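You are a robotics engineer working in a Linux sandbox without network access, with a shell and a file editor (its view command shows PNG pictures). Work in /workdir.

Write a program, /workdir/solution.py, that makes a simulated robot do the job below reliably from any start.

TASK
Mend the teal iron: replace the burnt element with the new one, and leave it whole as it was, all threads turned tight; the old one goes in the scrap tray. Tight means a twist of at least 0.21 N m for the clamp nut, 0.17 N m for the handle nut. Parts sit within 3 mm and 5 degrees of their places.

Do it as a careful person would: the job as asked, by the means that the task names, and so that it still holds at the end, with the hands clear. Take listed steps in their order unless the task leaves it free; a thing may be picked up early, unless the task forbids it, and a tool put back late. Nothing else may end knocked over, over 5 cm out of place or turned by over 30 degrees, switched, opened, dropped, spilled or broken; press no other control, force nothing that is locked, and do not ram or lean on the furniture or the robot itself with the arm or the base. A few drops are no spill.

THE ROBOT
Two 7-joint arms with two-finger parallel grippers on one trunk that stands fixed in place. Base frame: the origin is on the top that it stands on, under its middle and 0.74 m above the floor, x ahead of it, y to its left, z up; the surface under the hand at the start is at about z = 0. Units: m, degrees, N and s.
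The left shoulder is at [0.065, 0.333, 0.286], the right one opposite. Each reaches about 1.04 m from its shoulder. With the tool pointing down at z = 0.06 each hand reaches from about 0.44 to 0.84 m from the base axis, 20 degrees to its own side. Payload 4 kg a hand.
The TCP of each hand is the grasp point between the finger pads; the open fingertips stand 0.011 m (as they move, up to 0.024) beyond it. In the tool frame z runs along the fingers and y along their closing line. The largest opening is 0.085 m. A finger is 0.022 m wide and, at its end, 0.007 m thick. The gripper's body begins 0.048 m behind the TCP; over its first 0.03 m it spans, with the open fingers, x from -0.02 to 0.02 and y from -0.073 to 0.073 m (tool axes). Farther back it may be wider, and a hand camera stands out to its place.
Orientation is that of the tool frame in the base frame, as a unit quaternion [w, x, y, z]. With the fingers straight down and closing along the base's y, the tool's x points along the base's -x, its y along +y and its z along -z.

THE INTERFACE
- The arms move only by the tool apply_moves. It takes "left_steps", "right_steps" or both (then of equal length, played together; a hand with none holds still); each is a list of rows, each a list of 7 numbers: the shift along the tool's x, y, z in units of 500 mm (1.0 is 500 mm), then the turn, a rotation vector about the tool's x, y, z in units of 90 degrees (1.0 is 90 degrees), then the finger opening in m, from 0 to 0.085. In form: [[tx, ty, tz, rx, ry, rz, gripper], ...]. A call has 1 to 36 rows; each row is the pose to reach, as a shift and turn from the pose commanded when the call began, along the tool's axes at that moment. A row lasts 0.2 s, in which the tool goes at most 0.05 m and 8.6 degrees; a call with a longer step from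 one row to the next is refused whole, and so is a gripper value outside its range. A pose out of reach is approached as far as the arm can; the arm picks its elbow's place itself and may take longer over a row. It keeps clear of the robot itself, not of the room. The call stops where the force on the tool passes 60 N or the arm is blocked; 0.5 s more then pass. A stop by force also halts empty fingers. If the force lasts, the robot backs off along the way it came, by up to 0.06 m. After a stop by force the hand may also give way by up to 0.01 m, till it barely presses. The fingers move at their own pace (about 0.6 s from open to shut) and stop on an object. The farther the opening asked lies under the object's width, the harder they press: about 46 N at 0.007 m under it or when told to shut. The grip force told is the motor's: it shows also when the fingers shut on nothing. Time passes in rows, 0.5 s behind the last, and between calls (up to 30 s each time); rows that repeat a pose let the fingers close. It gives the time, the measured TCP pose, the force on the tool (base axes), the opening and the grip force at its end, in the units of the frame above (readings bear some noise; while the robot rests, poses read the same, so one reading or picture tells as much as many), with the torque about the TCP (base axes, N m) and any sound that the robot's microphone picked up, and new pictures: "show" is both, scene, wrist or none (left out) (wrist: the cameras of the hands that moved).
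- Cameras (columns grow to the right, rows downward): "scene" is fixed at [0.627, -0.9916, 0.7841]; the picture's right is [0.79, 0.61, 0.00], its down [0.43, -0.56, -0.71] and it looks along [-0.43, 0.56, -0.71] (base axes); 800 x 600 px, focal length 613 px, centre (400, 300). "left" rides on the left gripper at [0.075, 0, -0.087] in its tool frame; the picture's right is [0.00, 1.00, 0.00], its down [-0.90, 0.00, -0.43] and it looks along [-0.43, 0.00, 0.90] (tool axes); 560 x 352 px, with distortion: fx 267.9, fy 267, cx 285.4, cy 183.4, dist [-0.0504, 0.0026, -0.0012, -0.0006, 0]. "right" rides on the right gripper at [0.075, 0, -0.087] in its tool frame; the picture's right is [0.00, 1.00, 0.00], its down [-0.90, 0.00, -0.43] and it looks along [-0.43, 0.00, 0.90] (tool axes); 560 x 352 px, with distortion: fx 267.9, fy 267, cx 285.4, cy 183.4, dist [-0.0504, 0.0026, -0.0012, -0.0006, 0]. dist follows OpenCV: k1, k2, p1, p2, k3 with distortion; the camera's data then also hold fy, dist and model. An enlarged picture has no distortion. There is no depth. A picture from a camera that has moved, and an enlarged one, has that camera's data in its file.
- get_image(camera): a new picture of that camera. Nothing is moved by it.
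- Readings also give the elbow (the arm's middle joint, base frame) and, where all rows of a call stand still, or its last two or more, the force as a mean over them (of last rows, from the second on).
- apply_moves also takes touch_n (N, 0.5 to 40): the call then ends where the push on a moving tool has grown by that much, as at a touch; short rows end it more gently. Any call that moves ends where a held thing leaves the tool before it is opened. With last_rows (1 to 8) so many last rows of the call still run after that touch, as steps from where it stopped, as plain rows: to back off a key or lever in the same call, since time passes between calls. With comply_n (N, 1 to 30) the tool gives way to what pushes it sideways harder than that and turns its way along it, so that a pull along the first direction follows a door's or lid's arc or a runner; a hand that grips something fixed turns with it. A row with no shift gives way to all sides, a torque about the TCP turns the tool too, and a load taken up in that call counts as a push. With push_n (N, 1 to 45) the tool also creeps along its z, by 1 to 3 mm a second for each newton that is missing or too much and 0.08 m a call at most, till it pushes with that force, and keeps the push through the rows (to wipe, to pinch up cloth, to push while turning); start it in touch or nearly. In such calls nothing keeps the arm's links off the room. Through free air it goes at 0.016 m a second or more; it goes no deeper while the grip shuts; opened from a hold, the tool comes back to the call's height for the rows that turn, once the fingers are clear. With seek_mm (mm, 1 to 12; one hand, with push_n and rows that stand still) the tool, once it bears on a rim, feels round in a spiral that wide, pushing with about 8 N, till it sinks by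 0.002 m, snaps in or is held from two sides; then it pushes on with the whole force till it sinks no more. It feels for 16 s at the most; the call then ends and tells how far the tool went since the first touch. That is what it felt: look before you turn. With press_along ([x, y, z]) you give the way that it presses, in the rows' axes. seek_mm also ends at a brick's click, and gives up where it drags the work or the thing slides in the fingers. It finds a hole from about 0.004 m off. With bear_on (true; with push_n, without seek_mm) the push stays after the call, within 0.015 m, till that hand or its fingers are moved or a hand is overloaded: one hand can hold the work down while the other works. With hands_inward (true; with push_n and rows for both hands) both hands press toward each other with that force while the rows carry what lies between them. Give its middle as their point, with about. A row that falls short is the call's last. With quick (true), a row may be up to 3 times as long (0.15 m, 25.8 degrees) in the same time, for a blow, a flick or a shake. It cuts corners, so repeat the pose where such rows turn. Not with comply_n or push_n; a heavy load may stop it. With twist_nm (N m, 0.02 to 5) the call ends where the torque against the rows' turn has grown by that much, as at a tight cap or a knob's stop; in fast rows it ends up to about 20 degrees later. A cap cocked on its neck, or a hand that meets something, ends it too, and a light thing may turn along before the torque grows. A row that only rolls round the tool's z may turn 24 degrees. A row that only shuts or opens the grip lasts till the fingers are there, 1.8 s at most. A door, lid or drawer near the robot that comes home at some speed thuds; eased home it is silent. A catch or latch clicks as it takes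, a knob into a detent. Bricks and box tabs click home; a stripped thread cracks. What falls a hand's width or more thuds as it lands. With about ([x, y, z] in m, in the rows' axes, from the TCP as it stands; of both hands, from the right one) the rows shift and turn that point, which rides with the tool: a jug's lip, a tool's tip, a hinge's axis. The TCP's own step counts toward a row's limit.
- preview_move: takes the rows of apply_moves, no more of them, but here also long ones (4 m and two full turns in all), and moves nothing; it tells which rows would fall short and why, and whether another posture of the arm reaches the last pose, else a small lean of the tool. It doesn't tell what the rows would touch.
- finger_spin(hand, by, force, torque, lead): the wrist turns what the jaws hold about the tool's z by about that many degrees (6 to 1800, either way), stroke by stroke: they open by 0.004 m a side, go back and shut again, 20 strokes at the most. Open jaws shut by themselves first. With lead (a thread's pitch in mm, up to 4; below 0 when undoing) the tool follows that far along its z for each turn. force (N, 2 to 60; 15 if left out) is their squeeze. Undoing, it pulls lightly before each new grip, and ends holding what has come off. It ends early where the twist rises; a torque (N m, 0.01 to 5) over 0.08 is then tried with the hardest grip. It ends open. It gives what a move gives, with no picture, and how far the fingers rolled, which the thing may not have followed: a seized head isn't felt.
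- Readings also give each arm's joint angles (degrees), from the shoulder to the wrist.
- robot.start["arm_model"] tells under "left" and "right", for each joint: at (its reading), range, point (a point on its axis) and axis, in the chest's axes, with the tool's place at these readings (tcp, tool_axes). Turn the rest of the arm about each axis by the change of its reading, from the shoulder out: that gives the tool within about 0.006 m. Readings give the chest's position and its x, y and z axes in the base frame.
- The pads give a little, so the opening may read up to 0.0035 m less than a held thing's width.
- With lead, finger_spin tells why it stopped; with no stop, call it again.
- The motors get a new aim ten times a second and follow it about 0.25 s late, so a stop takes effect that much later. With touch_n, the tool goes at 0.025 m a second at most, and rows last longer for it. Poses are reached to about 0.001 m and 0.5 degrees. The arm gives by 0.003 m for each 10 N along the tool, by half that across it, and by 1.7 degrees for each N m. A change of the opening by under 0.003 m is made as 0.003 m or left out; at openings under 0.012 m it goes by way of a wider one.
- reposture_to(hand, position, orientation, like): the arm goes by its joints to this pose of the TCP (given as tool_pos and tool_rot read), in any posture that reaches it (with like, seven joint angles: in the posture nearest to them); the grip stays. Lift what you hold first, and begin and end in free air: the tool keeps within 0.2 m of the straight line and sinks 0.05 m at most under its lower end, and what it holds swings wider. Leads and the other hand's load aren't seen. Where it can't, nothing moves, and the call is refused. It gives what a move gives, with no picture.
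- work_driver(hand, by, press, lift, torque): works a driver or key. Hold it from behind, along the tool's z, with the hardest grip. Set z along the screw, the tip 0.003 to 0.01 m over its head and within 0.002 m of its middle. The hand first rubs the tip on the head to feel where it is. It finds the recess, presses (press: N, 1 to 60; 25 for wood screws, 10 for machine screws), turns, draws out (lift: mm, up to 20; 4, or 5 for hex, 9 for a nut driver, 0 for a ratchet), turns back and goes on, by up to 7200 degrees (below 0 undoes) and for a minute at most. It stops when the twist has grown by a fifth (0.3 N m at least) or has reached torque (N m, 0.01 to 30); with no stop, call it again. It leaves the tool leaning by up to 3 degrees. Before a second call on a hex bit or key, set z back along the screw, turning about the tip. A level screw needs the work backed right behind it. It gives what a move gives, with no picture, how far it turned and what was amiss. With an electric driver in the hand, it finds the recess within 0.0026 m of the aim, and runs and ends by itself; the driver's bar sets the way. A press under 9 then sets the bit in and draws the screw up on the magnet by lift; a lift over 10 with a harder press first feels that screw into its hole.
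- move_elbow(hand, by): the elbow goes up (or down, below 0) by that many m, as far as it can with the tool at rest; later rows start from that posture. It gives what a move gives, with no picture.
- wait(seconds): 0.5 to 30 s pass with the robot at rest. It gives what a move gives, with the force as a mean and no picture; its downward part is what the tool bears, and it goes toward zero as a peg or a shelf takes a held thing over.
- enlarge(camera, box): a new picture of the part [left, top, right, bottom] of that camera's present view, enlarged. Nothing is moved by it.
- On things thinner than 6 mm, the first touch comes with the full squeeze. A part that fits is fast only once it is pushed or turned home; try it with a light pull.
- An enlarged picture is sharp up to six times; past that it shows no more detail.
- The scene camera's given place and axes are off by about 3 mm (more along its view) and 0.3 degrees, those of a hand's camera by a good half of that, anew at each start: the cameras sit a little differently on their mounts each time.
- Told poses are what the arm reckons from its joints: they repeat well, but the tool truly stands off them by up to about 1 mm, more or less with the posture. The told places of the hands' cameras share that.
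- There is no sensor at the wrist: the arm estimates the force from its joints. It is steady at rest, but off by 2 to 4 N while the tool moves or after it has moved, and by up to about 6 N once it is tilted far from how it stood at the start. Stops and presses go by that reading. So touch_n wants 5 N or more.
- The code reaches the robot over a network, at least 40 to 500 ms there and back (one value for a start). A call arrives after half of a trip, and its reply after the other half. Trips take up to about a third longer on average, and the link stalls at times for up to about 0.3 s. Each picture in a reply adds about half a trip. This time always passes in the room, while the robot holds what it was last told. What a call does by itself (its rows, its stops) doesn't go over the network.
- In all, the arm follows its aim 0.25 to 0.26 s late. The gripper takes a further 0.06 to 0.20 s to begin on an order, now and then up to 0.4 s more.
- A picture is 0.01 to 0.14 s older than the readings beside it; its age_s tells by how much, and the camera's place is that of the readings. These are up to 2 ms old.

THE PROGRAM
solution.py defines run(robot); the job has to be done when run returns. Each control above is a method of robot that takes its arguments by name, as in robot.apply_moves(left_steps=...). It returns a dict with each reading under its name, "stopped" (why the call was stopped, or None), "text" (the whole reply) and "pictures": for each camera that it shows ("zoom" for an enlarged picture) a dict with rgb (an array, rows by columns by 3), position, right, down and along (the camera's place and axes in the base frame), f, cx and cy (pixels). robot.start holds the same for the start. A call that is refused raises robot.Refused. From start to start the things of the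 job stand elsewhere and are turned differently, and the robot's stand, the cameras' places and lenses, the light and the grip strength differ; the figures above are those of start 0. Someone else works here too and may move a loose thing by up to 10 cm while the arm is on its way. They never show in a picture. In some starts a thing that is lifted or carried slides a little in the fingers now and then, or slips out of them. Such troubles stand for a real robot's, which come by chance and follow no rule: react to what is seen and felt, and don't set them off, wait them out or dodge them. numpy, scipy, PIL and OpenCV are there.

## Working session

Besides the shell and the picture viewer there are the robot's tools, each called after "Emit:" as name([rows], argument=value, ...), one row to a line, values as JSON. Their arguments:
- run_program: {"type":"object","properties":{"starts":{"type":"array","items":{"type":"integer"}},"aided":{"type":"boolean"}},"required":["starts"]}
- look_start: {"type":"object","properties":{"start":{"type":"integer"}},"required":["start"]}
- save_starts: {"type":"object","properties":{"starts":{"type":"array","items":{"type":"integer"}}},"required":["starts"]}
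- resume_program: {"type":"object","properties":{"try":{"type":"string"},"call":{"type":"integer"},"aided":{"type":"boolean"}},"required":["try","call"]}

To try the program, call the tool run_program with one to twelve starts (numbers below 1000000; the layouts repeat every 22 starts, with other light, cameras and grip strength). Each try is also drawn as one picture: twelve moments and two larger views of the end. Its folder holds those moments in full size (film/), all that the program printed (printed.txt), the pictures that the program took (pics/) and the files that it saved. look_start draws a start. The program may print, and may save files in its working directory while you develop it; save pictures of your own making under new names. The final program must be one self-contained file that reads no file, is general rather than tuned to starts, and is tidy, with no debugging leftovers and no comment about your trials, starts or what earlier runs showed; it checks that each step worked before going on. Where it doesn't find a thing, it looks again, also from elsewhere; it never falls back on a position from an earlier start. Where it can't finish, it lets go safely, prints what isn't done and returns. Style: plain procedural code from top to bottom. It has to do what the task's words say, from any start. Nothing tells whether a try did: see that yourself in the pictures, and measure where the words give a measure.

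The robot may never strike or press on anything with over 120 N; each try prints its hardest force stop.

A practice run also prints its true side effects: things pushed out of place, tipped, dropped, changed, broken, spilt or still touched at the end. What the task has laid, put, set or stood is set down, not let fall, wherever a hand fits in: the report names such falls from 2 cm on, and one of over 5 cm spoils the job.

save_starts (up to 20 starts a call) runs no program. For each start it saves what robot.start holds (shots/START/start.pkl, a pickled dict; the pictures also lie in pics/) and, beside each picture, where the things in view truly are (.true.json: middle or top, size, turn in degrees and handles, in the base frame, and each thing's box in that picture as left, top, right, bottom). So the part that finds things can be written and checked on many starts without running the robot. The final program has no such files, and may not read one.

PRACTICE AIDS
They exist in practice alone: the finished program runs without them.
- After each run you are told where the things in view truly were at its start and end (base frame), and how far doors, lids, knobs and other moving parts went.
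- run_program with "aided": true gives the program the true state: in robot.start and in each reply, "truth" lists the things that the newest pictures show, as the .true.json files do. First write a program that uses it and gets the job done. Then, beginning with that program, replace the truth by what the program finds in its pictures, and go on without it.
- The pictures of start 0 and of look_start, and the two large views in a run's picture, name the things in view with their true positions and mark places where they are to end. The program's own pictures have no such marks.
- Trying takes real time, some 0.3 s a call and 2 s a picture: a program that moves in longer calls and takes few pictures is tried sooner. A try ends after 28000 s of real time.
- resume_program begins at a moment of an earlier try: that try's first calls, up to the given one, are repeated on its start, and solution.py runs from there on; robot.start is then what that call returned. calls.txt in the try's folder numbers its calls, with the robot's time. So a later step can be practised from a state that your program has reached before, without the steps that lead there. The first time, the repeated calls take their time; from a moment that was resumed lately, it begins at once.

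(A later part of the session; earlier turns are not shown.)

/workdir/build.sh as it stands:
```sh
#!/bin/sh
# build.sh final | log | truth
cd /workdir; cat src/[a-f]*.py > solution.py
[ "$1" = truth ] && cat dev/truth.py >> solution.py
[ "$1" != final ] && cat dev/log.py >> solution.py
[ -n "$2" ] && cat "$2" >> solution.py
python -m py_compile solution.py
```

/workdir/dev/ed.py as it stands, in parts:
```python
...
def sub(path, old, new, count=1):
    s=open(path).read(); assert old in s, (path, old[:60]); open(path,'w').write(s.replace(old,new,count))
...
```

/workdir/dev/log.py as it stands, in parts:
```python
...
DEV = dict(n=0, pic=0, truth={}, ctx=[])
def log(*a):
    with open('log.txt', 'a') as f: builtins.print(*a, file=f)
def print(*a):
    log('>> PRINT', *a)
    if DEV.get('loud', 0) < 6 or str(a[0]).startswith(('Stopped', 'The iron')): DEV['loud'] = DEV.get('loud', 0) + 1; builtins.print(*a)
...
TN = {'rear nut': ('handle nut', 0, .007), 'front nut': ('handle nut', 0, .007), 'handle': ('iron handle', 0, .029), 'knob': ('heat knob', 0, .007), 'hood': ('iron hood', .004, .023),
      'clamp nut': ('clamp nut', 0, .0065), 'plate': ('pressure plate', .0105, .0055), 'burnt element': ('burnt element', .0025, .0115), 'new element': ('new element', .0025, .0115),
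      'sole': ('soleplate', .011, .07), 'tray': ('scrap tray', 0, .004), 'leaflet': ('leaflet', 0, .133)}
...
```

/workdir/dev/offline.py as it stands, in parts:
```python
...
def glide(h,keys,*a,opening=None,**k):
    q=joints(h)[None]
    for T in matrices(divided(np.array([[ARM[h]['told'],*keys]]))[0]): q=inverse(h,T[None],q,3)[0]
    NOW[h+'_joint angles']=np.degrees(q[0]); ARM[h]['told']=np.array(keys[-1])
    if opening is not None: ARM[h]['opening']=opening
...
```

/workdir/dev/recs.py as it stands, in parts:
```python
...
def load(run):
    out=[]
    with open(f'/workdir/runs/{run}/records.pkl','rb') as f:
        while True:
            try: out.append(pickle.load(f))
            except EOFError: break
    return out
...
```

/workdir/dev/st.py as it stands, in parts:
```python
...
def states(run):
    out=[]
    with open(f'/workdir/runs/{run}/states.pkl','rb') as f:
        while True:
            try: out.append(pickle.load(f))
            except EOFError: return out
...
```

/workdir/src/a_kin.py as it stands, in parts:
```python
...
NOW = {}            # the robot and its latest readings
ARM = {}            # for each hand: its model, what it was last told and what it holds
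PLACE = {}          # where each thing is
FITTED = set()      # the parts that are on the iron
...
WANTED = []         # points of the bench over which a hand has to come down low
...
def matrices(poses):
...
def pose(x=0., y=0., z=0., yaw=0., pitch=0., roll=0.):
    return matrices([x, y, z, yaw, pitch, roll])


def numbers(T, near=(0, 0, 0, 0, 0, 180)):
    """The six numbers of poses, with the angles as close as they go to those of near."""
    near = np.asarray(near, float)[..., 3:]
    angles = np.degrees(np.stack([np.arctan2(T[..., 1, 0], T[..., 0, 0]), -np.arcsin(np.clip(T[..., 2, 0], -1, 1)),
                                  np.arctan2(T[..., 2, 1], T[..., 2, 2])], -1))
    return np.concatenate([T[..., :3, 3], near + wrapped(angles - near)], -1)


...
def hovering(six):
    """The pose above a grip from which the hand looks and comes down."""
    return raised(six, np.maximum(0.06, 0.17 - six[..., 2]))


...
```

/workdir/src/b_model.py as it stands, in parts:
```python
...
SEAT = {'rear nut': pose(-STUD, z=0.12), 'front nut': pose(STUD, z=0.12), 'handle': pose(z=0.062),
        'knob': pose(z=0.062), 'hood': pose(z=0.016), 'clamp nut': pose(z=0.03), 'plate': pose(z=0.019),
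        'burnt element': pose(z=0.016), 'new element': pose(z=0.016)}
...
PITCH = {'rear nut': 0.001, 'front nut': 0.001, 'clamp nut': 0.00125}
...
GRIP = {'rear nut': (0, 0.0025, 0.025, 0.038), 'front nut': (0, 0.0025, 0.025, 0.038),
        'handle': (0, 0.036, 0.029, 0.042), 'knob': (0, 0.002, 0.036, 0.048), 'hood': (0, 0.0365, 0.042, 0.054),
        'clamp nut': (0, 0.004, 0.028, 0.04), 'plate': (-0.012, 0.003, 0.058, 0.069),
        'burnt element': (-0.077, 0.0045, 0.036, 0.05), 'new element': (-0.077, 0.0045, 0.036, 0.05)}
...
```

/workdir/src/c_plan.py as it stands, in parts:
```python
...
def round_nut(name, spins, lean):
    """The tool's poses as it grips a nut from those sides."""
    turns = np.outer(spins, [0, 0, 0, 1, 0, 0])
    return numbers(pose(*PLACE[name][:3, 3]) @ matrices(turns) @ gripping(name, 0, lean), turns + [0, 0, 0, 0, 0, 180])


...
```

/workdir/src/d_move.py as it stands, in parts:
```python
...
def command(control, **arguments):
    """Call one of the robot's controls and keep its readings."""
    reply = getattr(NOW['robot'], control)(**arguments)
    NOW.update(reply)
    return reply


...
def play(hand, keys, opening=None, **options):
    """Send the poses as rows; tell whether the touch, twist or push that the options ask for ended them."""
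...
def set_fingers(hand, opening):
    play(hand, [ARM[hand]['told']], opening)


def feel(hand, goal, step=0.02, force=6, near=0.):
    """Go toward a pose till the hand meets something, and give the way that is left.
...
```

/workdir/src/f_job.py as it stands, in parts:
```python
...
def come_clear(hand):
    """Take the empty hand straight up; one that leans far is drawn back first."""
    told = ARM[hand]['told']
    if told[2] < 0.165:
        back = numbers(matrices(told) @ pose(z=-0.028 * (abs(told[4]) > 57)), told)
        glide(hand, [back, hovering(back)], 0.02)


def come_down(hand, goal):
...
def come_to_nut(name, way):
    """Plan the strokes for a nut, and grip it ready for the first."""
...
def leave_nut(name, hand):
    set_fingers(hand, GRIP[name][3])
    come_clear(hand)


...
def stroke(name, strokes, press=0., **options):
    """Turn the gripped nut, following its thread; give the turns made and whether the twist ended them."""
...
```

```bash
cd /workdir; cat dev/log.py dev/ed.py dev/tr.sh dev/t_handle.py dev/see.py dev/st.py dev/tumble.py; ls runs | tail -30
```

```text
# ---- development logging
import pickle, time, traceback, builtins
np.set_printoptions(precision=4, suppress=True, linewidth=220)
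DEV = dict(n=0, pic=0, truth={}, ctx=[])
def log(*a):
    with open('log.txt', 'a') as f: builtins.print(*a, file=f)
def print(*a):
    log('>> PRINT', *a)
    if DEV.get('loud', 0) < 6 or str(a[0]).startswith(('Stopped', 'The iron')): DEV['loud'] = DEV.get('loud', 0) + 1; builtins.print(*a)
_command = command
def command(control, **k):
    try: r = _command(control, **k)
    except NOW['robot'].Refused as e: log('REFUSED', control, e); raise
    DEV['n'] += 1
    if control not in ('enlarge', 'get_image'):
        h = k.get('hand') or ('left' if 'left_steps' in k else 'right')
        ks = {a: (np.round(b).tolist() if a == 'like' else b) for a, b in k.items() if 'steps' not in a and a not in ('hand', 'position', 'orientation', 'press_along')}
        extra = [l for l in r['text'].split('\n') if not l.startswith(('left_', 'right_', 'time', 'chest', 'stop', 'truth', 'left joints', 'right joints'))]
        s = numbers(tool(h))
        log(f"{DEV['n']} [{NOW['time']:.0f}] {h[0]} {control[:5]}{len(k.get(h + '_steps', []))} {ks or ''} p{NOW[h + '_tool_pos']} a{s[3:].round(1).tolist()} F{NOW[h + '_wrist_force']} T{NOW[h + '_ft_torque'][2]} w{NOW[h + '_gripper_width']} q{[round(x) for x in NOW[h + '_joint angles']]} {(r['stopped'] or '').replace('the force on the tool changed by as much as was asked', 'TOUCH').split('; the commanded')[0][11:130]} {str(extra or '')[:300]}")
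    return r
_snapshot = snapshot
def snapshot(*a, **k):
    view = _snapshot(*a, **k); DEV['pic'] += 1
    kind, name = DEV['ctx'][-1] if DEV['ctx'] else ('none', '')
    rec = dict(kind=kind, name=name, view={k: v for k, v in view.items() if k in ('camera', 'pose', 'f', 'centre', 'size')}, png=cv2.imencode('.png', view['rgb'][..., ::-1])[1].tobytes(), n=DEV['n'], time=NOW['time'],
               place=dict(PLACE), fitted=set(FITTED), truth=NOW.get('truth'), tools={h: tool(h) for h in HANDS}, widths={h: NOW[h + '_gripper_width'] for h in HANDS},
               joints={h: joints(h) for h in HANDS}, holds={h: (ARM[h]['part'], ARM[h]['hold']) for h in HANDS}, shifts={h: ARM[h]['shift'].copy() for h in HANDS})
    with open('records.pkl', 'ab') as f: pickle.dump(rec, f)
    return view
TN = {'rear nut': ('handle nut', 0, .007), 'front nut': ('handle nut', 0, .007), 'handle': ('iron handle', 0, .029), 'knob': ('heat knob', 0, .007), 'hood': ('iron hood', .004, .023),
      'clamp nut': ('clamp nut', 0, .0065), 'plate': ('pressure plate', .0105, .0055), 'burnt element': ('burnt element', .0025, .0115), 'new element': ('new element', .0025, .0115),
      'sole': ('soleplate', .011, .07), 'tray': ('scrap tray', 0, .004), 'leaflet': ('leaflet', 0, .133)}
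def versus(name, T):
    n, du, dz = TN[name]; c = [t for t in NOW.get('truth') or [] if t['name'] == n]; p = moved(T, np.array([[du, 0, dz]]))[0]
    if not c: return ''
    t = min(c, key=lambda t: np.linalg.norm(t.get('centre', t.get('top')) - p))
    return 'err %s yaw %.1f tilt %s' % (((p - t.get('centre', t.get('top'))) * 1000).round(1), 0 if name in ROUND else wrapped(2 * (numbers(T)[3] - t['yaw'] - 90 * (name == 'tray'))) / 2, t.get('tilt'))
def six(T): return numbers(T, (0,) * 6).round(4)
def seeing(fn, result=None):
    f = globals()[fn]
    def g(*a, **k):
        name = a[0] if a and a[0] in TN else ARM[a[0]]['part'] if fn == 'check_hold' else 'burnt element' if fn == 'element_clings' else 'leaflet' if fn == 'find_leaflet' else 'sole'
        before = PLACE.get(name); DEV['ctx'].append((fn, name)); DEV['scores'] = []; t = time.process_time()
        try: r = f(*a, **k)
        finally: DEV['ctx'].pop()
        T = r if isinstance(r, np.ndarray) else PLACE[name]
        log(f"@@ {fn} {name} #{DEV['pic']} {time.process_time() - t:.0f}s", '' if T is r else r, 'scores', DEV['scores'][-12:], six(T), '' if before is None else 'moved %.1f' % (1000 * apart(before, T)), versus(name, T),
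            *(['sole', versus('sole', PLACE['sole'])] if fn == 'sighted' and name not in ROUND and at_home(name) else []), *([ARM[a[0]]['shift'] * 1000] if fn == 'calibrate' else []))
        return r
    globals()[fn] = g
for _n in ('sighted', 'check_hold', 'element_clings', 'locate', 'find_iron', 'find_leaflet', 'calibrate'): seeing(_n)
_best_fit = best_fit
def best_fit(*a):
    r = _best_fit(*a); DEV['scores'].append(round(float(r[0]), 2)); return r
def traced(name):
    f = globals()[name]
    def g(*a, **k):
        t = time.process_time(); log(f"## [{NOW['time']:.0f}] {name}", *[x for x in a if isinstance(x, (str, int, float))])
        if name in ('attempt', 'unscrew', 'screw_on', 'tighten', 'free_hands'):
            with open('states.pkl', 'ab') as o: pickle.dump(dict(n=DEV['n'], name=name, args=[x for x in a if isinstance(x, str)], PLACE=PLACE, FITTED=FITTED, SPOT=SPOT, WANTED=WANTED, ARM=ARM, NOW={k: v for k, v in NOW.items() if k not in ('robot', 'pictures')}), o)
        r = f(*a, **k)
        if name.startswith(('plan', 'twist', 'keep', 'element', 'persist', 'tighten')): log('   ->', f'{time.process_time() - t:.1f}s', {a: (np.round(b, 3).tolist() if a != 'keys' else np.round(np.array(b)[[1, 5] if len(b) > 6 else [0]], 3).tolist()) for a, b in r.items() if a in ('keys', 'lean', 'cost')} if isinstance(r, dict) else r)
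        return r
    globals()[name] = g
for _n in ('bring', 'attempt', 'plan_route', 'unscrew', 'screw_on', 'undo', 'tighten', 'press_knob', 'come_to_nut', 'part_plate', 'pull_knob', 'slide_on', 'lay_down', 'free_hands', 'keep_spots', 'lift', 'approach'): traced(_n)
_run = run
def run(robot):
    pickle.dump({k: v for k, v in robot.start.items()}, open('start.pkl', 'wb'))
    try: _run(robot)
    except Exception: log(traceback.format_exc()); builtins.print(traceback.format_exc()[-600:])
A,B,C,D,E,F=['/workdir/src/'+n for n in ('a_kin.py','b_model.py','c_plan.py','d_move.py','e_see.py','f_job.py')]
def sub(path, old, new, count=1):
    s=open(path).read(); assert old in s, (path, old[:60]); open(path,'w').write(s.replace(old,new,count))
def cut(path, start, end, new=''):
    s=open(path).read(); a=s.index(start); b=s.index(end,a) if end else len(s); open(path,'w').write(s[:a]+new+s[b:])
#!/bin/sh
# tr.sh run pattern lines : the steps and sightings after a pattern
grep -A${3:-60} -m${4:-1} "$2" /workdir/runs/$1/log.txt | grep "^@@\|PRINT\|->\|TOUCH\|REFUSED\|## .*attempt" | sed 's/scores \[.*, \([0-9.]*, [0-9.]*\)\]/s[\1]/; s/  */ /g; s/F\[.*q\[/q[/' | cut -c1-${5:-200}
exec(open('/workdir/dev/see.py').read())
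def err(r,T):
    t=[t for t in r['truth'] if t['name']=='iron handle'][0]
    return 'err %s tilt %.0f/%s'%((1000*(moved(T,np.array([[0,0,.029]]))[0]-t['centre'])).round(0),np.degrees(np.arccos(np.clip(T[2,2],-1,1))),t.get('tilt'))
ims=[]
for run in sys.argv[1:]:
    R=load(run)
    for k,r in enumerate(R[:-2]):
        if r['name']=='handle' and r['kind']=='locate' and r['view']['f']<400 and R[k+1]['kind']=='locate':
            v=view_of(r); t0=time.time(); spot=PLACE['handle'][:3,3]*[1,1,0]
            rough=[T for way in resting('handle',spot,False) for T in searched(v,'handle',way,0.16)]
            fits=sorted([fitted(v,'handle',T) for T in rough],key=lambda f:-f[0])[:2]; near=view_of(R[k+1]); t1=time.time()
            res=[settled(near,'handle',T) for _,T in fits]; s,T=max(res,key=lambda f:f[0])
            print(run[4:],k,'%.0f+%.0fs'%(t1-t0,time.time()-t1),'wide',[round(float(f[0]),2) for f in fits],'near',[round(float(f[0]),2) for f in res],err(r,T),flush=True); ims.append(overlay(near,'handle',T))
sheet(ims[:24],4,w=330,out='/workdir/pics/m_%s.png'%sys.argv[1][-2:])
import sys,time,glob,pickle,json
sys.path.insert(0,'/workdir/dev')
from recs import *
for f in ('a_kin','b_model','c_plan','d_move','e_see'): exec(compile(open(f'/workdir/src/{f}.py').read(),f,'exec'))
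src=open('/workdir/dev/truth.py').read(); exec(src[:src.index('def ask_truth')])
np.set_printoptions(precision=2,suppress=True,linewidth=200)
RUNS=sorted(p.split('/')[-2] for p in glob.glob('/workdir/runs/03[2-9]*/records.pkl'))
def hand_prisms(w):
    return [(slab(a[0],b[0],(b[1]-a[1])/2,v=(a[1]+b[1])/2)[::10],a[2],b[2]) for a,b in hand_boxes(w)[:7]]
def view_of(r,fix=None):
    PLACE.clear(); PLACE.update(r['place']); FITTED.clear(); FITTED.update(r['fitted']); NOW['truth']=r['truth']
    v=dict(r['view'],rgb=img(r)[...,::-1].copy())
    c=v['camera']
    if fix is not None and c in fix: v['pose']=r['tools'][c]@fix[c]@np.linalg.inv(r['tools'][c])@v['pose']
    v['screens']=[(n,T,LOOKS[n][0],0.0008) for n,T in PLACE.items() if n in SEAT or n=='sole']+[(h,r['tools'][h],hand_prisms(r['widths'][h]),0.0005) for h in HANDS]
    return v
def overlay(v,name,T,k=1,col=(0,0,255),im=None):
    if im is None: im=cv2.resize(v['rgb'][...,::-1],None,fx=k,fy=k,interpolation=cv2.INTER_CUBIC)
    f=edges_in(v,name,T)
    if len(f):
        for p in pixels(v,moved(T,f[:,:3])): cv2.circle(im,tuple(np.round(((p+.5)*k-.5)*8).astype(int).tolist()),6,col,-1,cv2.LINE_AA,3)
    return im
exec(open('/workdir/src/f_job.py').read())
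MOUNTS=pickle.load(open('/tmp/mounts.pkl','rb'))
def fix_of(run): return {h:MOUNTS[run,h][0] for h in HANDS if (run,h) in MOUNTS}
def start_view(k,cam='scene'):
    d=json.load(open(f'/workdir/shots/{k}/pics/000_{cam}.json')); rgb=cv2.imread(f'/workdir/shots/{k}/pics/000_{cam}.png')[...,::-1].copy()
    if 'dist' in d: rgb=cv2.undistort(rgb,np.array([[d['f'],0,d['cx']],[0,d['f'],d['cy']],[0,0,1]]),np.array(d['dist']))
    NOW['truth']=[t for c in ('scene','left','right') for t in json.load(open(f'/workdir/shots/{k}/pics/000_{c}.true.json'))['things']]
    PLACE.clear(); FITTED.clear()
    return dict(camera=cam,pose=camera_pose(d),f=d['f'],centre=np.array([d['cx'],d['cy']]),size=np.array(rgb.shape[1::-1]),rgb=rgb,screens=[])
import re,sys,time,json,pickle
sys.path.insert(0,'/workdir/dev')
for f in ('a_kin','b_model','c_plan','d_move','e_see','f_job'): exec(compile(open(f'/workdir/src/{f}.py').read(),f,'exec'))
np.set_printoptions(precision=3,suppress=True,linewidth=200)
def states(run):
    out=[]
    with open(f'/workdir/runs/{run}/states.pkl','rb') as f:
        while True:
            try: out.append(pickle.load(f))
            except EOFError: return out
def restore(s):
    for k in ('PLACE','FITTED','SPOT','ARM','NOW'): globals()[k].clear(); globals()[k].update(s[k])
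    WANTED[:]=s['WANTED']; NOW.setdefault('care',1); NOW.setdefault('troubles',0)
def loc(T): 
    n=numbers(np.linalg.inv(PLACE['jig'])@T); return f'({n[0]:.2f},{n[1]:.2f},{n[3]:.0f})'
def draw(out='/workdir/pics/m.png',extra=(),label=''):
    im=np.full((380,560,3),255,np.uint8); J=np.linalg.inv(PLACE['jig'])
    def dots(P,c):
        for u,v,z in moved(J,P):
            if z<0.3: cv2.circle(im,(int(280+u*620),int(250-v*620)),1,c,-1)
    for n,T in PLACE.items(): dots(moved(T,SKIN[n]),(0,0,0) if n in('kits','backdrop','leaflet') else (0,0,255) if n=='tray' else (0,160,0) if 'element' in n else (150,150,150))
    for n,T in SPOT.items(): dots(moved(T,SKIN[n]),(255,0,0))
    dots(TRUNK,(200,0,200))
    for P in extra: dots(P,(0,140,255))
    for h in HANDS: dots(at_height(disc(0.046,*column(h)[0,:2]),0),(200,0,200))
    cv2.line(im,(0,int(250+0.18*620)),(560,int(250+0.18*620)),(0,0,0)); cv2.putText(im,str(label),(10,30),0,1,(0,0,255),2)
    if out: cv2.imwrite(out,im)
    return im

# ---- experiment: let the handle fall over as it is parked, and go on without stopping
_lay_down = lay_down
def lay_down(name, hand, goal):
    if name == 'handle' and not DEV.get('tumbled'):
        DEV['tumbled'] = True
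        for side in np.random.default_rng().permutation([1, -1]):
            keys = [raised(goal, 0.03), raised(goal, 0.025) + [0, 0, 0, 0, 0, 28 * side]]
            if first_clear(hand, [[ARM[hand]['told'], *keys]], 0.06, obstacles(hand, [name]), joints(hand)):
                break
        else: keys = [raised(goal, 0.03), raised(goal, 0.03) + [0, 0, 0, 0, 0, 20 * side]]
        glide(hand, keys); follow_hand(hand); ARM[hand]['hold'] = None; set_fingers(hand, 0.075); command('wait', seconds=1)
        raise Dropped('TEST: let fall')
    return _lay_down(name, hand, goal)
033_start24
033_start25
033_start28
033_start30
033_start31
033_start32
033_start34
033_start35
033_start40
033_start41
033_start43
035_start1
035_start18
035_start6
035_start8
036_start44
036_start45
036_start46
036_start47
037_start18
037_start24
037_start28
037_start3
037_start44
037_start46
038_start18
038_start28
038_start44
038_start46
038_start5
```

```bash
cd /workdir; python - <<'E'
exec(open('dev/ed.py').read())
sub(F,"""    told = ARM[hand]['told']
    if told[2] < 0.165:
        back = numbers(matrices(told) @ pose(z=-0.028 * (abs(told[4]) > 57)), told)
        glide(hand, [back, hovering(back)], 0.02)
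""","""    told = ARM[hand]['told']
    if told[2] < 0.165:
        if abs(told[4]) > 57:
            feel(hand, numbers(matrices(told) @ pose(z=-0.045), told))
        glide(hand, [hovering(ARM[hand]['told'])], 0.02)
""")
E
for r in 038_start46 038_start5; do grep -A400 "## .*tighten" runs/$r/log.txt | grep "twist_nm" | grep -v "\] *$" | sed 's/p\[.*a\[/a[/; s/q\[[^]]*\]//' | cut -c1-220 | head -12; done; tail -5 runs/038_start46/log.txt | cut -c1-250; ls runs/038_start46
```

```text
575 [1648] l apply11 {'twist_nm': 0.3} a[-65.5, -0.2, 180.1] F[1.6, 0.3, 1.0] T0.14 w0.028  row 7 (left hand): the torque grew by the amount asked 
579 [1662] l apply11 {'twist_nm': 0.3} a[-67.2, 0.2, 180.3] F[-0.4, -0.6, 1.7] T0.09 w0.0272  row 6 (left hand): the torque grew by the amount asked 
581 [1667] l apply11 {'twist_nm': 0.3} a[-45.6, -0.0, 179.9] F[0.3, 0.4, -0.1] T0.14 w0.0269  row 4 (left hand): the torque grew by the amount asked 
583 [1671] l apply11 {'twist_nm': 0.3} a[-48.4, 0.0, 180.1] F[-0.3, 1.4, 1.1] T0.15 w0.0272  row 3 (left hand): the torque grew by the amount asked 
697 [1940] l apply18 {'twist_nm': 0.3} a[-12.9, -0.1, 180.2] F[0.7, 0.7, 2.5] T0.31 w0.0243  row 14 (left hand): the torque grew by the amount asked 
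725 [2095] l apply18 {'twist_nm': 0.3} a[-17.9, 0.2, 180.1] F[0.1, -0.3, 1.4] T0.14 w0.024  row 15 (left hand): the torque grew by the amount asked 
727 [2101] l apply18 {'twist_nm': 0.3} a[81.6, 0.1, 179.9] F[1.8, 0.5, 0.5] T0.11 w0.0248  row 3 (left hand): the torque grew by the amount asked 
729 [2105] l apply18 {'twist_nm': 0.3} a[81.7, 0.2, 179.9] F[1.2, 0.5, 2.3] T0.03 w0.0243  row 2 (left hand): the torque grew by the amount asked 
862 [2436] r apply16 {'twist_nm': 0.3} a[-23.9, 8.9, 179.9] F[1.1, 2.3, 0.1] T0.26 w0.024  row 9 (right hand): the torque grew by the amount asked 
864 [2441] r apply16 {'twist_nm': 0.3} a[33.7, 8.7, 180.0] F[4.7, 0.8, -0.3] T-0.12 w0.024  row 3 (right hand): the torque grew by the amount asked 
866 [2445] r apply16 {'twist_nm': 0.3} a[23.5, 9.2, 179.8] F[2.7, 0.3, 0.7] T-0.12 w0.0243  row 3 (right hand): the torque grew by the amount asked 
435 [1460] r apply16 {'twist_nm': 0.3} a[0.2, 0.1, 180.0] F[-0.2, -0.8, -0.9] T-0.2 w0.0273  row 3 (right hand): the torque grew by the amount asked 
437 [1463] r apply16 {'twist_nm': 0.3} a[0.1, 0.2, 180.0] F[-0.9, -1.7, -1.6] T-0.24 w0.0273  row 3 (right hand): the torque grew by the amount asked 
439 [1467] r apply16 {'twist_nm': 0.3} a[0.1, 0.1, 180.1] F[-0.1, -1.6, -1.9] T-0.2 w0.0273  row 3 (right hand): the torque grew by the amount asked 
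557 [1816] r apply18 {'twist_nm': 0.3} a[65.3, 0.1, 179.9] F[-2.1, 0.3, -1.4] T0.06 w0.0249  row 10 (right hand): the torque grew by the amount asked 
559 [1821] r apply18 {'twist_nm': 0.3} a[121.8, -0.3, 179.8] F[-2.4, 0.4, -0.7] T0.06 w0.0249  row 3 (right hand): the torque grew by the amount asked 
561 [1824] r apply18 {'twist_nm': 0.3} a[129.2, -0.1, 179.8] F[-0.7, 0.4, -1.5] T-0.12 w0.0241  row 3 (right hand): the torque grew by the amount asked 
619 [2037] r apply18 {'twist_nm': 0.3} a[41.4, 0.0, 179.9] F[-1.6, 0.0, -1.6] T-0.12 w0.0241  row 13 (right hand): the torque grew by the amount asked 
621 [2043] r apply18 {'twist_nm': 0.3} a[128.9, 0.1, 179.6] F[1.1, -0.3, -1.7] T-0.07 w0.0241  row 3 (right hand): the torque grew by the amount asked 
623 [2046] r apply18 {'twist_nm': 0.3} a[126.8, 0.1, 179.7] F[-0.4, -0.6, 0.0] T-0.19 w0.0241  row 3 (right hand): the torque grew by the amount asked 
868 [2449] r apply1  p[0.2005, -0.3937, 0.1484] a[40.5, 9.0, 180.1] F[1.3, 1.1, 0.2] T0.18 w0.0376 q[-27, 0, -16, 144, 10, 43, 44]  
869 [2451] r apply5  p[0.2009, -0.3939, 0.2088] a[40.5, 8.9, 180.1] F[3.4, 0.6, -0.8] T-0.03 w0.0376 q[-28, -10, -14, 136, 6, 59, 52]  
   -> 14.5s True
870 [2455] r repos0 {'like': [-80.0, 0.0, 0.0, 55.0, 0.0, 100.0, 0.0]} p[0.1282, -0.712, 0.6064] a[-80.1, -25.0, 180.1] F[3.4, 1.4, 1.5] T-0.22 w0.0376 q[-70, 0, 10, 55, 0, 100, 0]  
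>> PRINT The iron is mended.
calls.txt
film
film.png
log.txt
pics
printed.txt
records.pkl
solution.py
start.pkl
states.pkl
```

```bash
cd /workdir; cat > dev/twist.py <<'E'

# ---- experiment: measure the torque as a tight nut is undone in small steps
def measure(name, tag):
    strokes = come_to_nut(name, 1); hand = strokes['hand']; first = strokes['spins'][0]; out = []
    def yaw():
        r = command('get_image', camera=hand); c = [t for t in r.get('truth') or [] if t['name'] == TN[name][0]]
        t = min(c, key=lambda t: np.linalg.norm(t.get('centre', t.get('top')) - PLACE[name][:3, 3])) if c else {}
        return t.get('yaw'), t.get('centre', [0, 0, 0])[2]
    command('wait', seconds=0.6); out.append((0, NOW[hand + '_ft_torque'][2], yaw()))
    for k, a in enumerate([0.5, 1, 1.5, 2, 3, 4, 6, 8, 11, 15, 20, 26, 33, 41, 49, 57]):
        play(hand, list(round_nut(name, np.array([first + a] * 4), strokes['lean'])))
        out.append((a, NOW[hand + '_ft_torque'][2], yaw() if k % 3 == 2 else ''))
    log('@@ TWIST', tag, name, hand, out)
    leave_nut(name, hand)
_tighten = tighten
def tighten(name):
    ok = _tighten(name)
    if ok:
        measure(name, 'end')
        strokes = come_to_nut(name, -1)
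        for _ in range(4): stroke(name, strokes, twist_nm=0.3)
        leave_nut(name, strokes['hand'])
    return ok
_unscrew = unscrew
def unscrew(name):
    measure(name, 'start'); _unscrew(name)
E
./build.sh log dev/twist.py
```

```text
(no output)
```

Emit:
run_program(starts=[50,56], aided=true)

```text
start 50: the program ran to its end; ended at 2772 s after 1026 calls; force stops 0; side effects: none; picture: runs/039_start50/film.png
truly, at the start (base frame, m): new element middle [0.213, -0.284, 0.012], turned -112.0 degrees; iron hood middle [0.15, -0.538, 0.039], turned 90.0 degrees; iron handle middle [0.15, -0.542, 0.091], turned 90.0 degrees; heat knob middle [0.15, -0.542, 0.069], turned 90.0 degrees; handle nut middle [0.15, -0.599, 0.127], turned 90.0 degrees; handle nut middle [0.15, -0.485, 0.127], turned 90.0 degrees; scrap tray top [0.079, -0.77, 0.004], turned 102.0 degrees; scrap tray middle [0.079, -0.77, 0.011], turned 102.0 degrees; soleplate middle [0.15, -0.531, 0.07], turned 90.0 degrees; leaflet middle [-0.187, -0.542, 0.133], turned 88.0 degrees; red reel middle [0.25, -0.045, 0.021], turned -90.0 degrees; blue reel middle [0.25, -0.12, 0.021], turned -90.0 degrees; yellow bobbin middle [0.26, 0.025, 0.006], turned -90.0 degrees
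truly, at the end (base frame, m): iron hood middle [0.152, -0.538, 0.039], turned 90.0 degrees; iron handle middle [0.152, -0.542, 0.091], turned 90.0 degrees; heat knob middle [0.151, -0.543, 0.069], turned 93.0 degrees; handle nut middle [0.151, -0.6, 0.127], turned 119.0 degrees; handle nut middle [0.15, -0.486, 0.127], turned 122.0 degrees; burnt element middle [0.078, -0.769, 0.016], turned 12.0 degrees; scrap tray top [0.079, -0.77, 0.004], turned 102.0 degrees
The iron is mended.

start 56: the program ran to its end; ended at 2502 s after 900 calls; force stops 0; side effects: none; picture: runs/039_start56/film.png
truly, at the start (base frame, m): new element middle [0.206, -0.036, 0.012], turned -150.0 degrees; iron hood middle [0.2, -0.288, 0.039], turned 90.0 degrees; iron handle middle [0.2, -0.292, 0.091], turned 90.0 degrees; heat knob middle [0.2, -0.292, 0.069], turned 90.0 degrees; handle nut middle [0.2, -0.349, 0.127], turned 90.0 degrees; handle nut middle [0.2, -0.235, 0.127], turned 90.0 degrees; scrap tray top [0.178, -0.506, 0.004], turned 73.0 degrees; cockerel latch middle [0.29, -0.69, 0.037], turned 90.0 degrees; blue reel middle [0.3, 0.13, 0.021], turned -90.0 degrees; hinge pin middle [0.291, -0.77, 0.012], turned 90.0 degrees; scrap tray middle [0.178, -0.506, 0.011], turned 73.0 degrees; brass nut middle [0.19, -0.68, 0.007], turned -90.0 degrees
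truly, at the end (base frame, m): iron hood middle [0.2, -0.288, 0.039], turned 89.0 degrees; iron handle middle [0.2, -0.291, 0.091], turned 89.0 degrees; heat knob middle [0.199, -0.291, 0.069], turned 88.0 degrees; handle nut middle [0.199, -0.348, 0.127], turned 120.0 degrees; handle nut middle [0.2, -0.234, 0.127], turned 125.0 degrees; burnt element middle [0.178, -0.507, 0.016], turned 164.0 degrees; scrap tray top [0.178, -0.506, 0.004], turned 73.0 degrees
The iron is mended.
```

```bash
cd /workdir; for r in 039_start50 039_start56; do grep "TWIST" runs/$r/log.txt | sed 's/np.float64//g; s/, '"''"')/)/g' | cut -c1-620; grep "PRINT" runs/$r/log.txt; done
```

```text
@@ TWIST start rear nut right [(0, -0.11, (90.0, 0.127)), (0.5, 0.05), (1, -0.07), (1.5, -0.14, (92.0, 0.127)), (2, -0.29), (3, -0.12), (4, -0.02, (94.0, 0.127)), (6, -0.02), (8, -0.06), (11, -0.01, (101.0, 0.127)), (15, -0.07), (20, -0.02), (26, -0.01, (116.0, 0.127)), (33, -0.05), (41, 0.07), (49, 0.02, (139.0, 0.127)), (57, -0.08)]
@@ TWIST start front nut right [(0, -0.21, (90.0, 0.127)), (0.5, -0.22), (1, -0.26), (1.5, -0.3, (91.0, 0.127)), (2, -0.17), (3, -0.19), (4, -0.1, (93.0, 0.127)), (6, -0.05), (8, 0.0), (11, -0.11, (100.0, 0.127)), (15, -0.19), (20, -0.04), (26, -0.11, (115.0, 0.127)), (33, -0.1), (41, -0.05), (49, -0.11, (137.0, 0.127)), (57, -0.02)]
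@@ TWIST start clamp nut right [(0, -0.04, (90.0, 0.036)), (0.5, -0.11), (1, -0.13), (1.5, -0.1, (91.0, 0.036)), (2, -0.19), (3, -0.16), (4, 0.04, (94.0, 0.036)), (6, -0.2), (8, -0.24), (11, -0.19, (101.0, 0.036)), (15, -0.34), (20, -0.04), (26, -0.26, (116.0, 0.037)), (33, -0.03), (41, -0.25), (49, -0.22, (139.0, 0.037)), (57, -0.14)]
@@ TWIST end clamp nut right [(0, -0.32, (-113.0, 0.036)), (0.5, -0.41), (1, -0.4), (1.5, -0.54, (-112.0, 0.036)), (2, -0.41), (3, -0.45), (4, -0.48, (-110.0, 0.036)), (6, -0.48), (8, -0.36), (11, -0.42, (-103.0, 0.036)), (15, -0.4), (20, -0.14), (26, -0.17, (-88.0, 0.036)), (33, -0.21), (41, -0.13), (49, -0.19, (-65.0, 0.037)), (57, -0.17)]
@@ TWIST end front nut right [(0, -0.17, (125.0, 0.127)), (0.5, -0.33), (1, -0.32), (1.5, -0.3, (125.0, 0.127)), (2, -0.4), (3, -0.32), (4, -0.22, (125.0, 0.127)), (6, -0.38), (8, -0.46), (11, -0.45, (127.0, 0.127)), (15, -0.36), (20, -0.39), (26, -0.46, (142.0, 0.127)), (33, -0.11), (41, -0.2), (49, -0.23, (165.0, 0.127)), (57, -0.36)]
@@ TWIST end rear nut right [(0, -0.29, (126.0, 0.127)), (0.5, -0.57), (1, -0.71), (1.5, -0.48, (127.0, 0.127)), (2, -0.4), (3, -0.45), (4, -0.55, (129.0, 0.127)), (6, -0.49), (8, -0.34), (11, -0.27, (136.0, 0.127)), (15, -0.32), (20, -0.46), (26, -0.18, (151.0, 0.127)), (33, -0.21), (41, -0.08), (49, -0.26, (174.0, 0.127)), (57, -0.28)]
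>> PRINT The iron is mended.
@@ TWIST start rear nut right [(0, 0.3, (90.0, 0.127)), (0.5, 0.29), (1, 0.16), (1.5, 0.21, (90.0, 0.127)), (2, 0.16), (3, 0.2), (4, 0.1, (91.0, 0.127)), (6, 0.08), (8, 0.09), (11, 0.19, (98.0, 0.127)), (15, 0.15), (20, 0.1), (26, 0.21, (113.0, 0.127)), (33, 0.25), (41, 0.01), (49, 0.12, (136.0, 0.127)), (57, 0.24)]
@@ TWIST start front nut left [(0, -0.05, (91.0, 0.127)), (0.5, -0.05), (1, -0.02), (1.5, -0.03, (91.0, 0.127)), (2, 0.01), (3, -0.03), (4, 0.01, (92.0, 0.127)), (6, -0.05), (8, -0.04), (11, -0.01, (98.0, 0.127)), (15, -0.1), (20, 0.04), (26, 0.09, (113.0, 0.127)), (33, 0.03), (41, 0.12), (49, 0.18, (136.0, 0.127)), (57, 0.11)]
@@ TWIST start clamp nut left [(0, 0.04, (91.0, 0.036)), (0.5, 0.01), (1, 0.06), (1.5, -0.01, (91.0, 0.036)), (2, 0.02), (3, 0.01), (4, -0.06, (92.0, 0.036)), (6, -0.11), (8, -0.05), (11, 0.04, (98.0, 0.036)), (15, 0.05), (20, 0.12), (26, 0.07, (113.0, 0.037)), (33, 0.07), (41, 0.02), (49, 0.13, (136.0, 0.037)), (57, 0.05)]
@@ TWIST end clamp nut left [(0, -0.04, (168.0, 0.036)), (0.5, -0.08), (1, -0.06), (1.5, -0.17, (170.0, 0.036)), (2, -0.13), (3, -0.23), (4, -0.29, (172.0, 0.036)), (6, -0.14), (8, -0.05), (11, -0.2, (179.0, 0.036)), (15, -0.06), (20, -0.03), (26, -0.11, (-165.0, 0.036)), (33, -0.02), (41, 0.04), (49, -0.05, (-143.0, 0.037)), (57, -0.03)]
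@@ TWIST end front nut left [(0, 0.16, (124.0, 0.127)), (0.5, -0.03), (1, 0.01), (1.5, 0.01, (124.0, 0.127)), (2, 0.02), (3, 0.04), (4, 0.07, (125.0, 0.127)), (6, 0.12), (8, 0.07), (11, -0.16, (125.0, 0.127)), (15, -0.22), (20, -0.12), (26, -0.18, (140.0, 0.127)), (33, -0.13), (41, -0.04), (49, -0.14, (163.0, 0.127)), (57, 0.0)]
@@ TWIST end rear nut left [(0, 0.01, (123.0, 0.127)), (0.5, -0.16), (1, -0.2), (1.5, -0.22, (124.0, 0.127)), (2, -0.2), (3, -0.21), (4, -0.17, (126.0, 0.127)), (6, -0.22), (8, -0.15), (11, -0.04, (133.0, 0.127)), (15, 0.0), (20, 0.02), (26, -0.02, (148.0, 0.127)), (33, 0.02), (41, -0.12), (49, -0.1, (172.0, 0.127)), (57, 0.05)]
>> PRINT The iron is mended.
```

View /workdir/runs/039_start50/film.png

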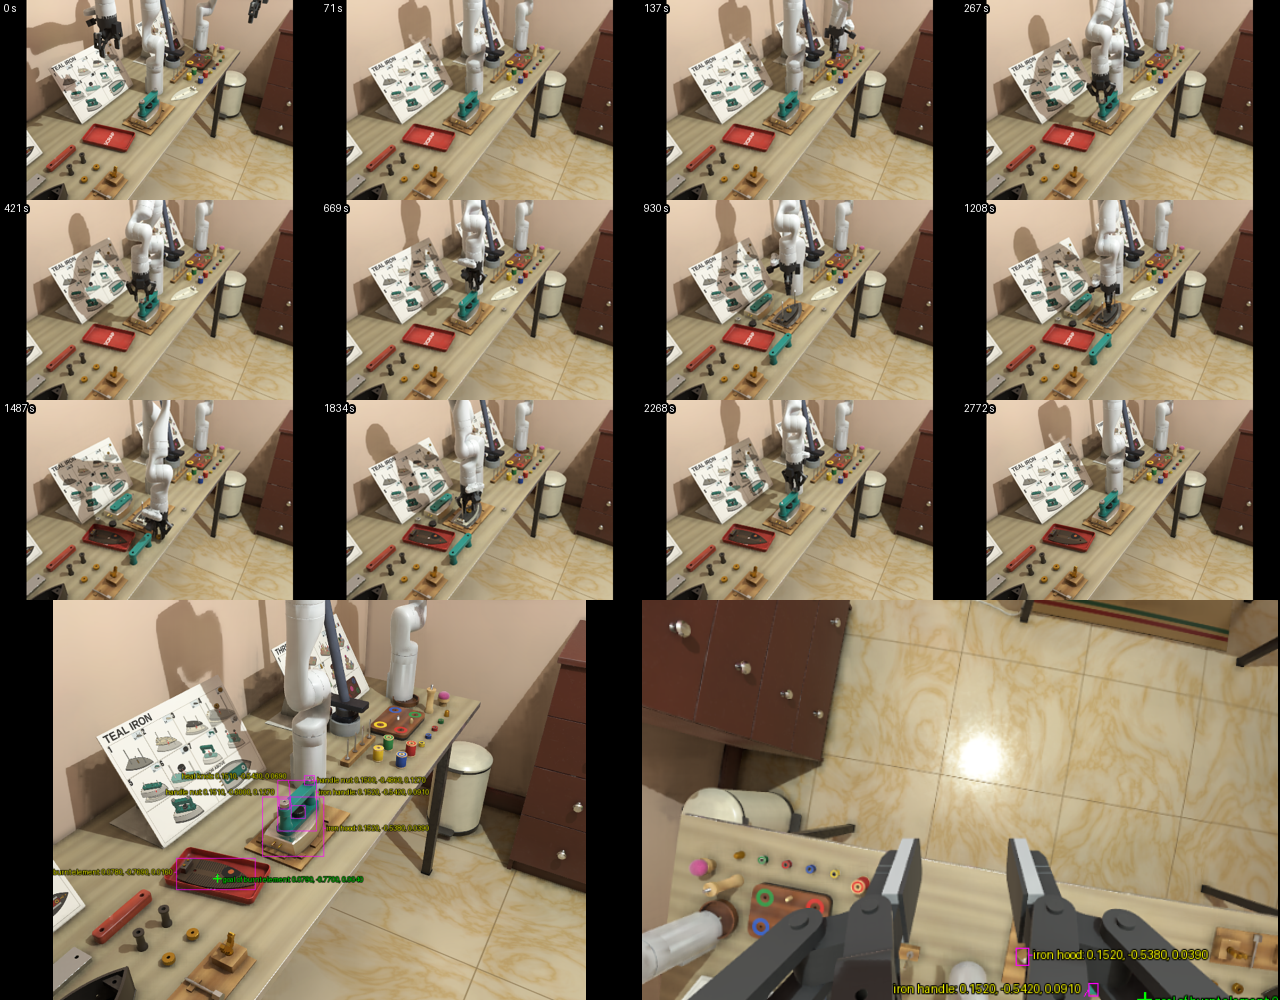

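```bash
cd /workdir; cat dev/recs.py; cat > /tmp/y.py <<'E'
import pickle,glob,sys
import numpy as np
for p in sorted(glob.glob('/workdir/runs/03[3-9]*/records.pkl')):
    if 'mended' not in open(p.replace('records.pkl','printed.txt')).read(): continue
    last={}; R=[]
    with open(p,'rb') as f:
        while True:
            try: r=pickle.load(f); r.pop('png'); R.append(r)
            except EOFError: break
    out=[]
    for r in R:
        for t in r['truth'] or []:
            if t['name']=='clamp nut' and 'new element' in r['fitted'] and abs(t['centre'][2]-0.0365)<0.001: last['clamp']=t['yaw']
    print(p.split('/')[-2], last, [(t['name'],t['yaw'],t['centre'][2]) for t in R[-1]['truth'] if t['name'] in('handle nut','heat knob','iron handle')])
E
python /tmp/y.py; cat runs/039_start50/calls.txt | tail -3
```

```text
import pickle, numpy as np, cv2
def load(run):
    out=[]
    with open(f'/workdir/runs/{run}/records.pkl','rb') as f:
        while True:
            try: out.append(pickle.load(f))
            except EOFError: break
    return out
def img(r): return cv2.imdecode(np.frombuffer(r['png'],np.uint8),1)
def sheet(ims, cols, out='/workdir/pics/m.png', w=None):
    h,ww=ims[0].shape[:2]
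    if w: h,ww=int(h*w/ww),w
    ims=[cv2.resize(i,(ww,h),interpolation=cv2.INTER_AREA) for i in ims]
    while len(ims)%cols: ims.append(ims[0]*0)
    cv2.imwrite(out,np.vstack([np.hstack(ims[k:k+cols]) for k in range(0,len(ims),cols)]))
033_start23 {'clamp': -114.0} [('iron handle', 134.0, 0.091), ('heat knob', 134.0, 0.069), ('handle nut', 95.0, 0.127), ('handle nut', 111.0, 0.127)]
033_start25 {'clamp': -109.0} [('iron handle', 135.0, 0.091), ('heat knob', 135.0, 0.069), ('handle nut', 108.0, 0.127), ('handle nut', 118.0, 0.127)]
033_start32 {'clamp': -150.0} [('iron handle', 89.0, 0.091), ('heat knob', 89.0, 0.069), ('handle nut', 74.0, 0.127), ('handle nut', 62.0, 0.127)]
033_start43 {'clamp': -108.0} [('iron handle', 134.0, 0.091), ('heat knob', 134.0, 0.069), ('handle nut', 100.0, 0.127), ('handle nut', 116.0, 0.127)]
036_start45 {'clamp': -114.0} [('iron handle', 135.0, 0.091), ('heat knob', 136.0, 0.069), ('handle nut', 135.0, 0.133), ('handle nut', 119.0, 0.127)]
036_start47 {'clamp': -120.0} [('iron handle', 134.0, 0.091), ('heat knob', 135.0, 0.069), ('handle nut', 133.0, 0.133), ('handle nut', 105.0, 0.127)]
037_start3 {'clamp': -119.0} [('iron handle', 135.0, 0.091), ('heat knob', 135.0, 0.069), ('handle nut', 142.0, 0.133), ('handle nut', 106.0, 0.127)]
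038_start18 {'clamp': -161.0} [('iron handle', 89.0, 0.091), ('heat knob', 91.0, 0.069), ('handle nut', 88.0, 0.133), ('handle nut', 81.0, 0.127)]
038_start44 {'clamp': 109.0} [('iron handle', 90.0, 0.091), ('heat knob', 90.0, 0.069), ('handle nut', 98.0, 0.133), ('handle nut', 62.0, 0.127)]
038_start46 {'clamp': 117.0} [('iron handle', 89.0, 0.091), ('heat knob', 89.0, 0.069), ('handle nut', -95.0, 0.127), ('handle nut', 69.0, 0.127)]
038_start5 {'clamp': -104.0} [('iron handle', 134.0, 0.091), ('heat knob', 133.0, 0.069), ('handle nut', 137.0, 0.133), ('handle nut', 114.0, 0.127)]
039_start50 {'clamp': -118.0} [('iron handle', 89.0, 0.091), ('heat knob', 92.0, 0.069), ('handle nut', -178.0, 0.127), ('handle nut', 121.0, 0.127)]
039_start56 {'clamp': 176.0} [('iron handle', 89.0, 0.091), ('heat knob', 88.0, 0.069), ('handle nut', 179.0, 0.127), ('handle nut', 125.0, 0.127)]
1024 2761.1 s apply_moves
1025 2762.6 s apply_moves
1026 2771.6 s reposture_to
```

```bash
cd /workdir; cat > dev/mkresume.py <<'E'
# mkresume.py run name arg [index] script : build a solution that restores a logged state and runs script's experiment()
import sys,pickle,base64,zlib,os
exec(open('/workdir/dev/st.py').read())
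run,name,arg,index,script=sys.argv[1:6]
S=[s for s in states(run) if s['name']==name and (arg=='-' or arg in s['args'])]
print([s['n'] for s in S]); s=S[int(index)]
start=pickle.load(open(f'/workdir/runs/{run}/start.pkl','rb'))
pics={c:dict({k:v for k,v in p.items() if k!='rgb'},shape=p['rgb'].shape) for c,p in start['pictures'].items()}
blob=base64.b64encode(zlib.compress(pickle.dumps((s,pics)))).decode()
open('/tmp/res.py','w').write(f'''
import base64, zlib
def run(robot):
    s, pics = pickle.loads(zlib.decompress(base64.b64decode("{blob}")))
    for k in ('PLACE','FITTED','SPOT','ARM','NOW'): globals()[k].update(s[k])
    WANTED[:] = s['WANTED']; NOW.update(robot.start, robot=robot); DEV['n'] = s['n']
    robot.start['pictures'] = {{c: dict(p, rgb=np.zeros(p['shape'], np.uint8)) for c, p in pics.items()}}
    try: experiment()
    except Exception: log(traceback.format_exc()); builtins.print(traceback.format_exc()[-900:])
'''+open(script).read())
os.system('/workdir/build.sh log /tmp/res.py'); print('resume at call',s['n'])
E
cat > dev/x_twist.py <<'E'
def experiment():
    name = [n for n in PITCH if n in FITTED and PLACE[n][2, 3] > SEAT[n][2, 3] + 0.003][0]
    def yaw():
        r = command('get_image', camera=hand); c = [t for t in r.get('truth') or [] if t['name'] == TN[name][0]]
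        t = min(c, key=lambda t: np.linalg.norm(t.get('centre', t.get('top')) - PLACE[name][:3, 3])) if c else {}
        return t.get('yaw')
    def torque():
        v = [command('wait', seconds=0.5)[hand + '_ft_torque'][2] for _ in range(8)]
        return round(float(np.mean(v)), 2), round(float(np.std(v)), 2)
    ok = tighten(name)
    strokes = come_to_nut(name, -1); hand = strokes['hand']; first = strokes['spins'][0]
    builtins.print(name, ok, hand, 'yaw after the usual', yaw(), torque())
    def go(a): glide(hand, [round_nut(name, np.array([first + a]), strokes['lean'])[0]], turn=3)
    set_fingers(hand, GRIP[name][3]); go(-70); set_fingers(hand, 0); go(-35); go(0)
    for a in list(range(-10, -50, -10)) + list(range(-46, -110, -5)):
        go(a); builtins.print(a, yaw(), torque(), NOW[hand + '_gripper_width'], [l for l in NOW['text'].split('\n') if 'sound' in l or 'crack' in l])
    leave_nut(name, hand)
E
python dev/mkresume.py 039_start56 tighten 'clamp nut' 0 dev/x_twist.py; grep -n "tighten clamp" -B2 -A2 runs/039_start56/log.txt | cut -c1-120
```

```text
[494]
resume at call 494
563-493 [1420] l apply1  p[0.1999, -0.2882, 0.0655] a[-30.0, -0.1, 180.0] F[0.5, -0.8, -0.2] T0.06 w0.0403 q[77, 57, 0, 
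564-494 [1422] l apply6  p[0.1994, -0.288, 0.1706] a[-30.0, 0.0, 180.0] F[-0.6, -1.0, 0.4] T-0.05 w0.0403 q[77, 51, 0, 5
565:## [1422] tighten clamp nut
566-## [1422] come_to_nut clamp nut -1
567-495 [1423] l apply1  p[0.1994, -0.288, 0.1701] a[-30.0, 0.0, 180.1] F[-0.5, -1.0, 0.2] T-0.04 w0.0403 q[77, 51, 0, 5
```

Emit:
resume_program(try="039_start56", call=494, aided=true)

```text
start 56: the program ran to its end; ended at 1861 s after 258 calls; force stops 0; side effects: none; picture: runs/040_start56/film.png
truly, at the start (base frame, m): new element middle [0.206, -0.036, 0.012], turned -150.0 degrees; iron hood middle [0.2, -0.288, 0.039], turned 90.0 degrees; iron handle middle [0.2, -0.292, 0.091], turned 90.0 degrees; heat knob middle [0.2, -0.292, 0.069], turned 90.0 degrees; handle nut middle [0.2, -0.349, 0.127], turned 90.0 degrees; handle nut middle [0.2, -0.235, 0.127], turned 90.0 degrees; scrap tray top [0.178, -0.506, 0.004], turned 73.0 degrees; cockerel latch middle [0.29, -0.69, 0.037], turned 90.0 degrees; blue reel middle [0.3, 0.13, 0.021], turned -90.0 degrees; hinge pin middle [0.291, -0.77, 0.012], turned 90.0 degrees; scrap tray middle [0.178, -0.506, 0.011], turned 73.0 degrees; brass nut middle [0.19, -0.68, 0.007], turned -90.0 degrees
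truly, at the end (base frame, m): new element middle [0.199, -0.286, 0.027], turned 89.0 degrees; pressure plate middle [0.2, -0.279, 0.024], turned 90.0 degrees; iron hood middle [0.051, -0.13, 0.023], turned 60.0 degrees; iron handle middle [0.311, -0.142, 0.029], turned 90.0 degrees; clamp nut middle [0.199, -0.29, 0.036], turned 162.0 degrees; heat knob middle [0.32, -0.404, 0.007], turned 90.0 degrees; burnt element middle [0.178, -0.507, 0.016], turned 164.0 degrees; scrap tray top [0.178, -0.506, 0.004], turned 73.0 degrees; soleplate middle [0.2, -0.278, 0.07], turned 89.0 degrees; scrap tray middle [0.178, -0.506, 0.011], turned 73.0 degrees; leaflet middle [-0.153, -0.363, 0.133], turned 96.0 degrees; reel pin middle [0.155, 0.065, 0.044], turned -90.0 degrees; brass nut middle [0.19, -0.68, 0.007], turned -90.0 degrees; grip pillar middle [0.12, -0.68, 0.023], turned -90.0 degrees; reel pin middle [0.155, 0.115, 0.044], turned -90.0 degrees; cockerel latch middle [0.29, -0.69, 0.037], turned 90.0 degrees
clamp nut True left yaw after the usual 166.0 (0.04, 0.08)
-10 -147.0 (-0.05, 0.01) 0.0273 []
-20 -156.0 (-0.06, 0.01) 0.0273 []
-30 -166.0 (-0.02, 0.02) 0.0273 []
-40 -175.0 (-0.03, 0.05) 0.0273 []
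-46 179.0 (0.08, 0.04) 0.0267 []
-51 176.0 (0.15, 0.1) 0.0273 []
-56 172.0 (0.15, 0.11) 0.0273 []
-61 168.0 (0.2, 0.1) 0.0273 []
-66 166.0 (0.17, 0.11) 0.0276 []
-71 165.0 (0.12, 0.04) 0.0279 []
-76 164.0 (0.1, 0.07) 0.0279 []
-81 164.0 (0.07, 0.09) 0.0279 []
-86 164.0 (-0.12, 0.07) 0.0276 []
-91 164.0 (0.12, 0.05) 0.0267 []
-96 164.0 (0.27, 0.09) 0.0273 []
-101 163.0 (0.25, 0.09) 0.0276 []
-106 162.0 (0.12, 0.08) 0.0279 []
Traceback (most recent call last):
  File "solution.py", line 1955, in run
    try: experiment()
         ~~~~~~~~~~^^
  File "solution.py", line 1973, in experiment
    leave_nut(name, hand)
    ~~~~~~~~~^^^^^^^^^^^^
  File "solution.py", line 1751, in leave_nut
    come_clear(hand)
    ~~~~~~~~~~^^^^^^
  File "solution.py", line 1448, in come_clear
    glide(hand, [hovering(ARM[hand]['told'])], 0.02)
    ~~~~~^^^^^^^^^^^^^^^^^^^^^^^^^^^^^^^^^^^^^^^^^^^
  File "solution.py", line 862, in glide
    return play(hand, divided(np.array([[ARM[hand]['told'], *keys]]), step, turn)[0, 1:], opening, **options)
  File "solution.py", line 855, in play
    raise Trouble('the %s hand was stopped: %s' % (hand, reply['stopped'] or 'out of reach'))
<run_path>.Trouble: the left hand was stopped: out of reach
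```

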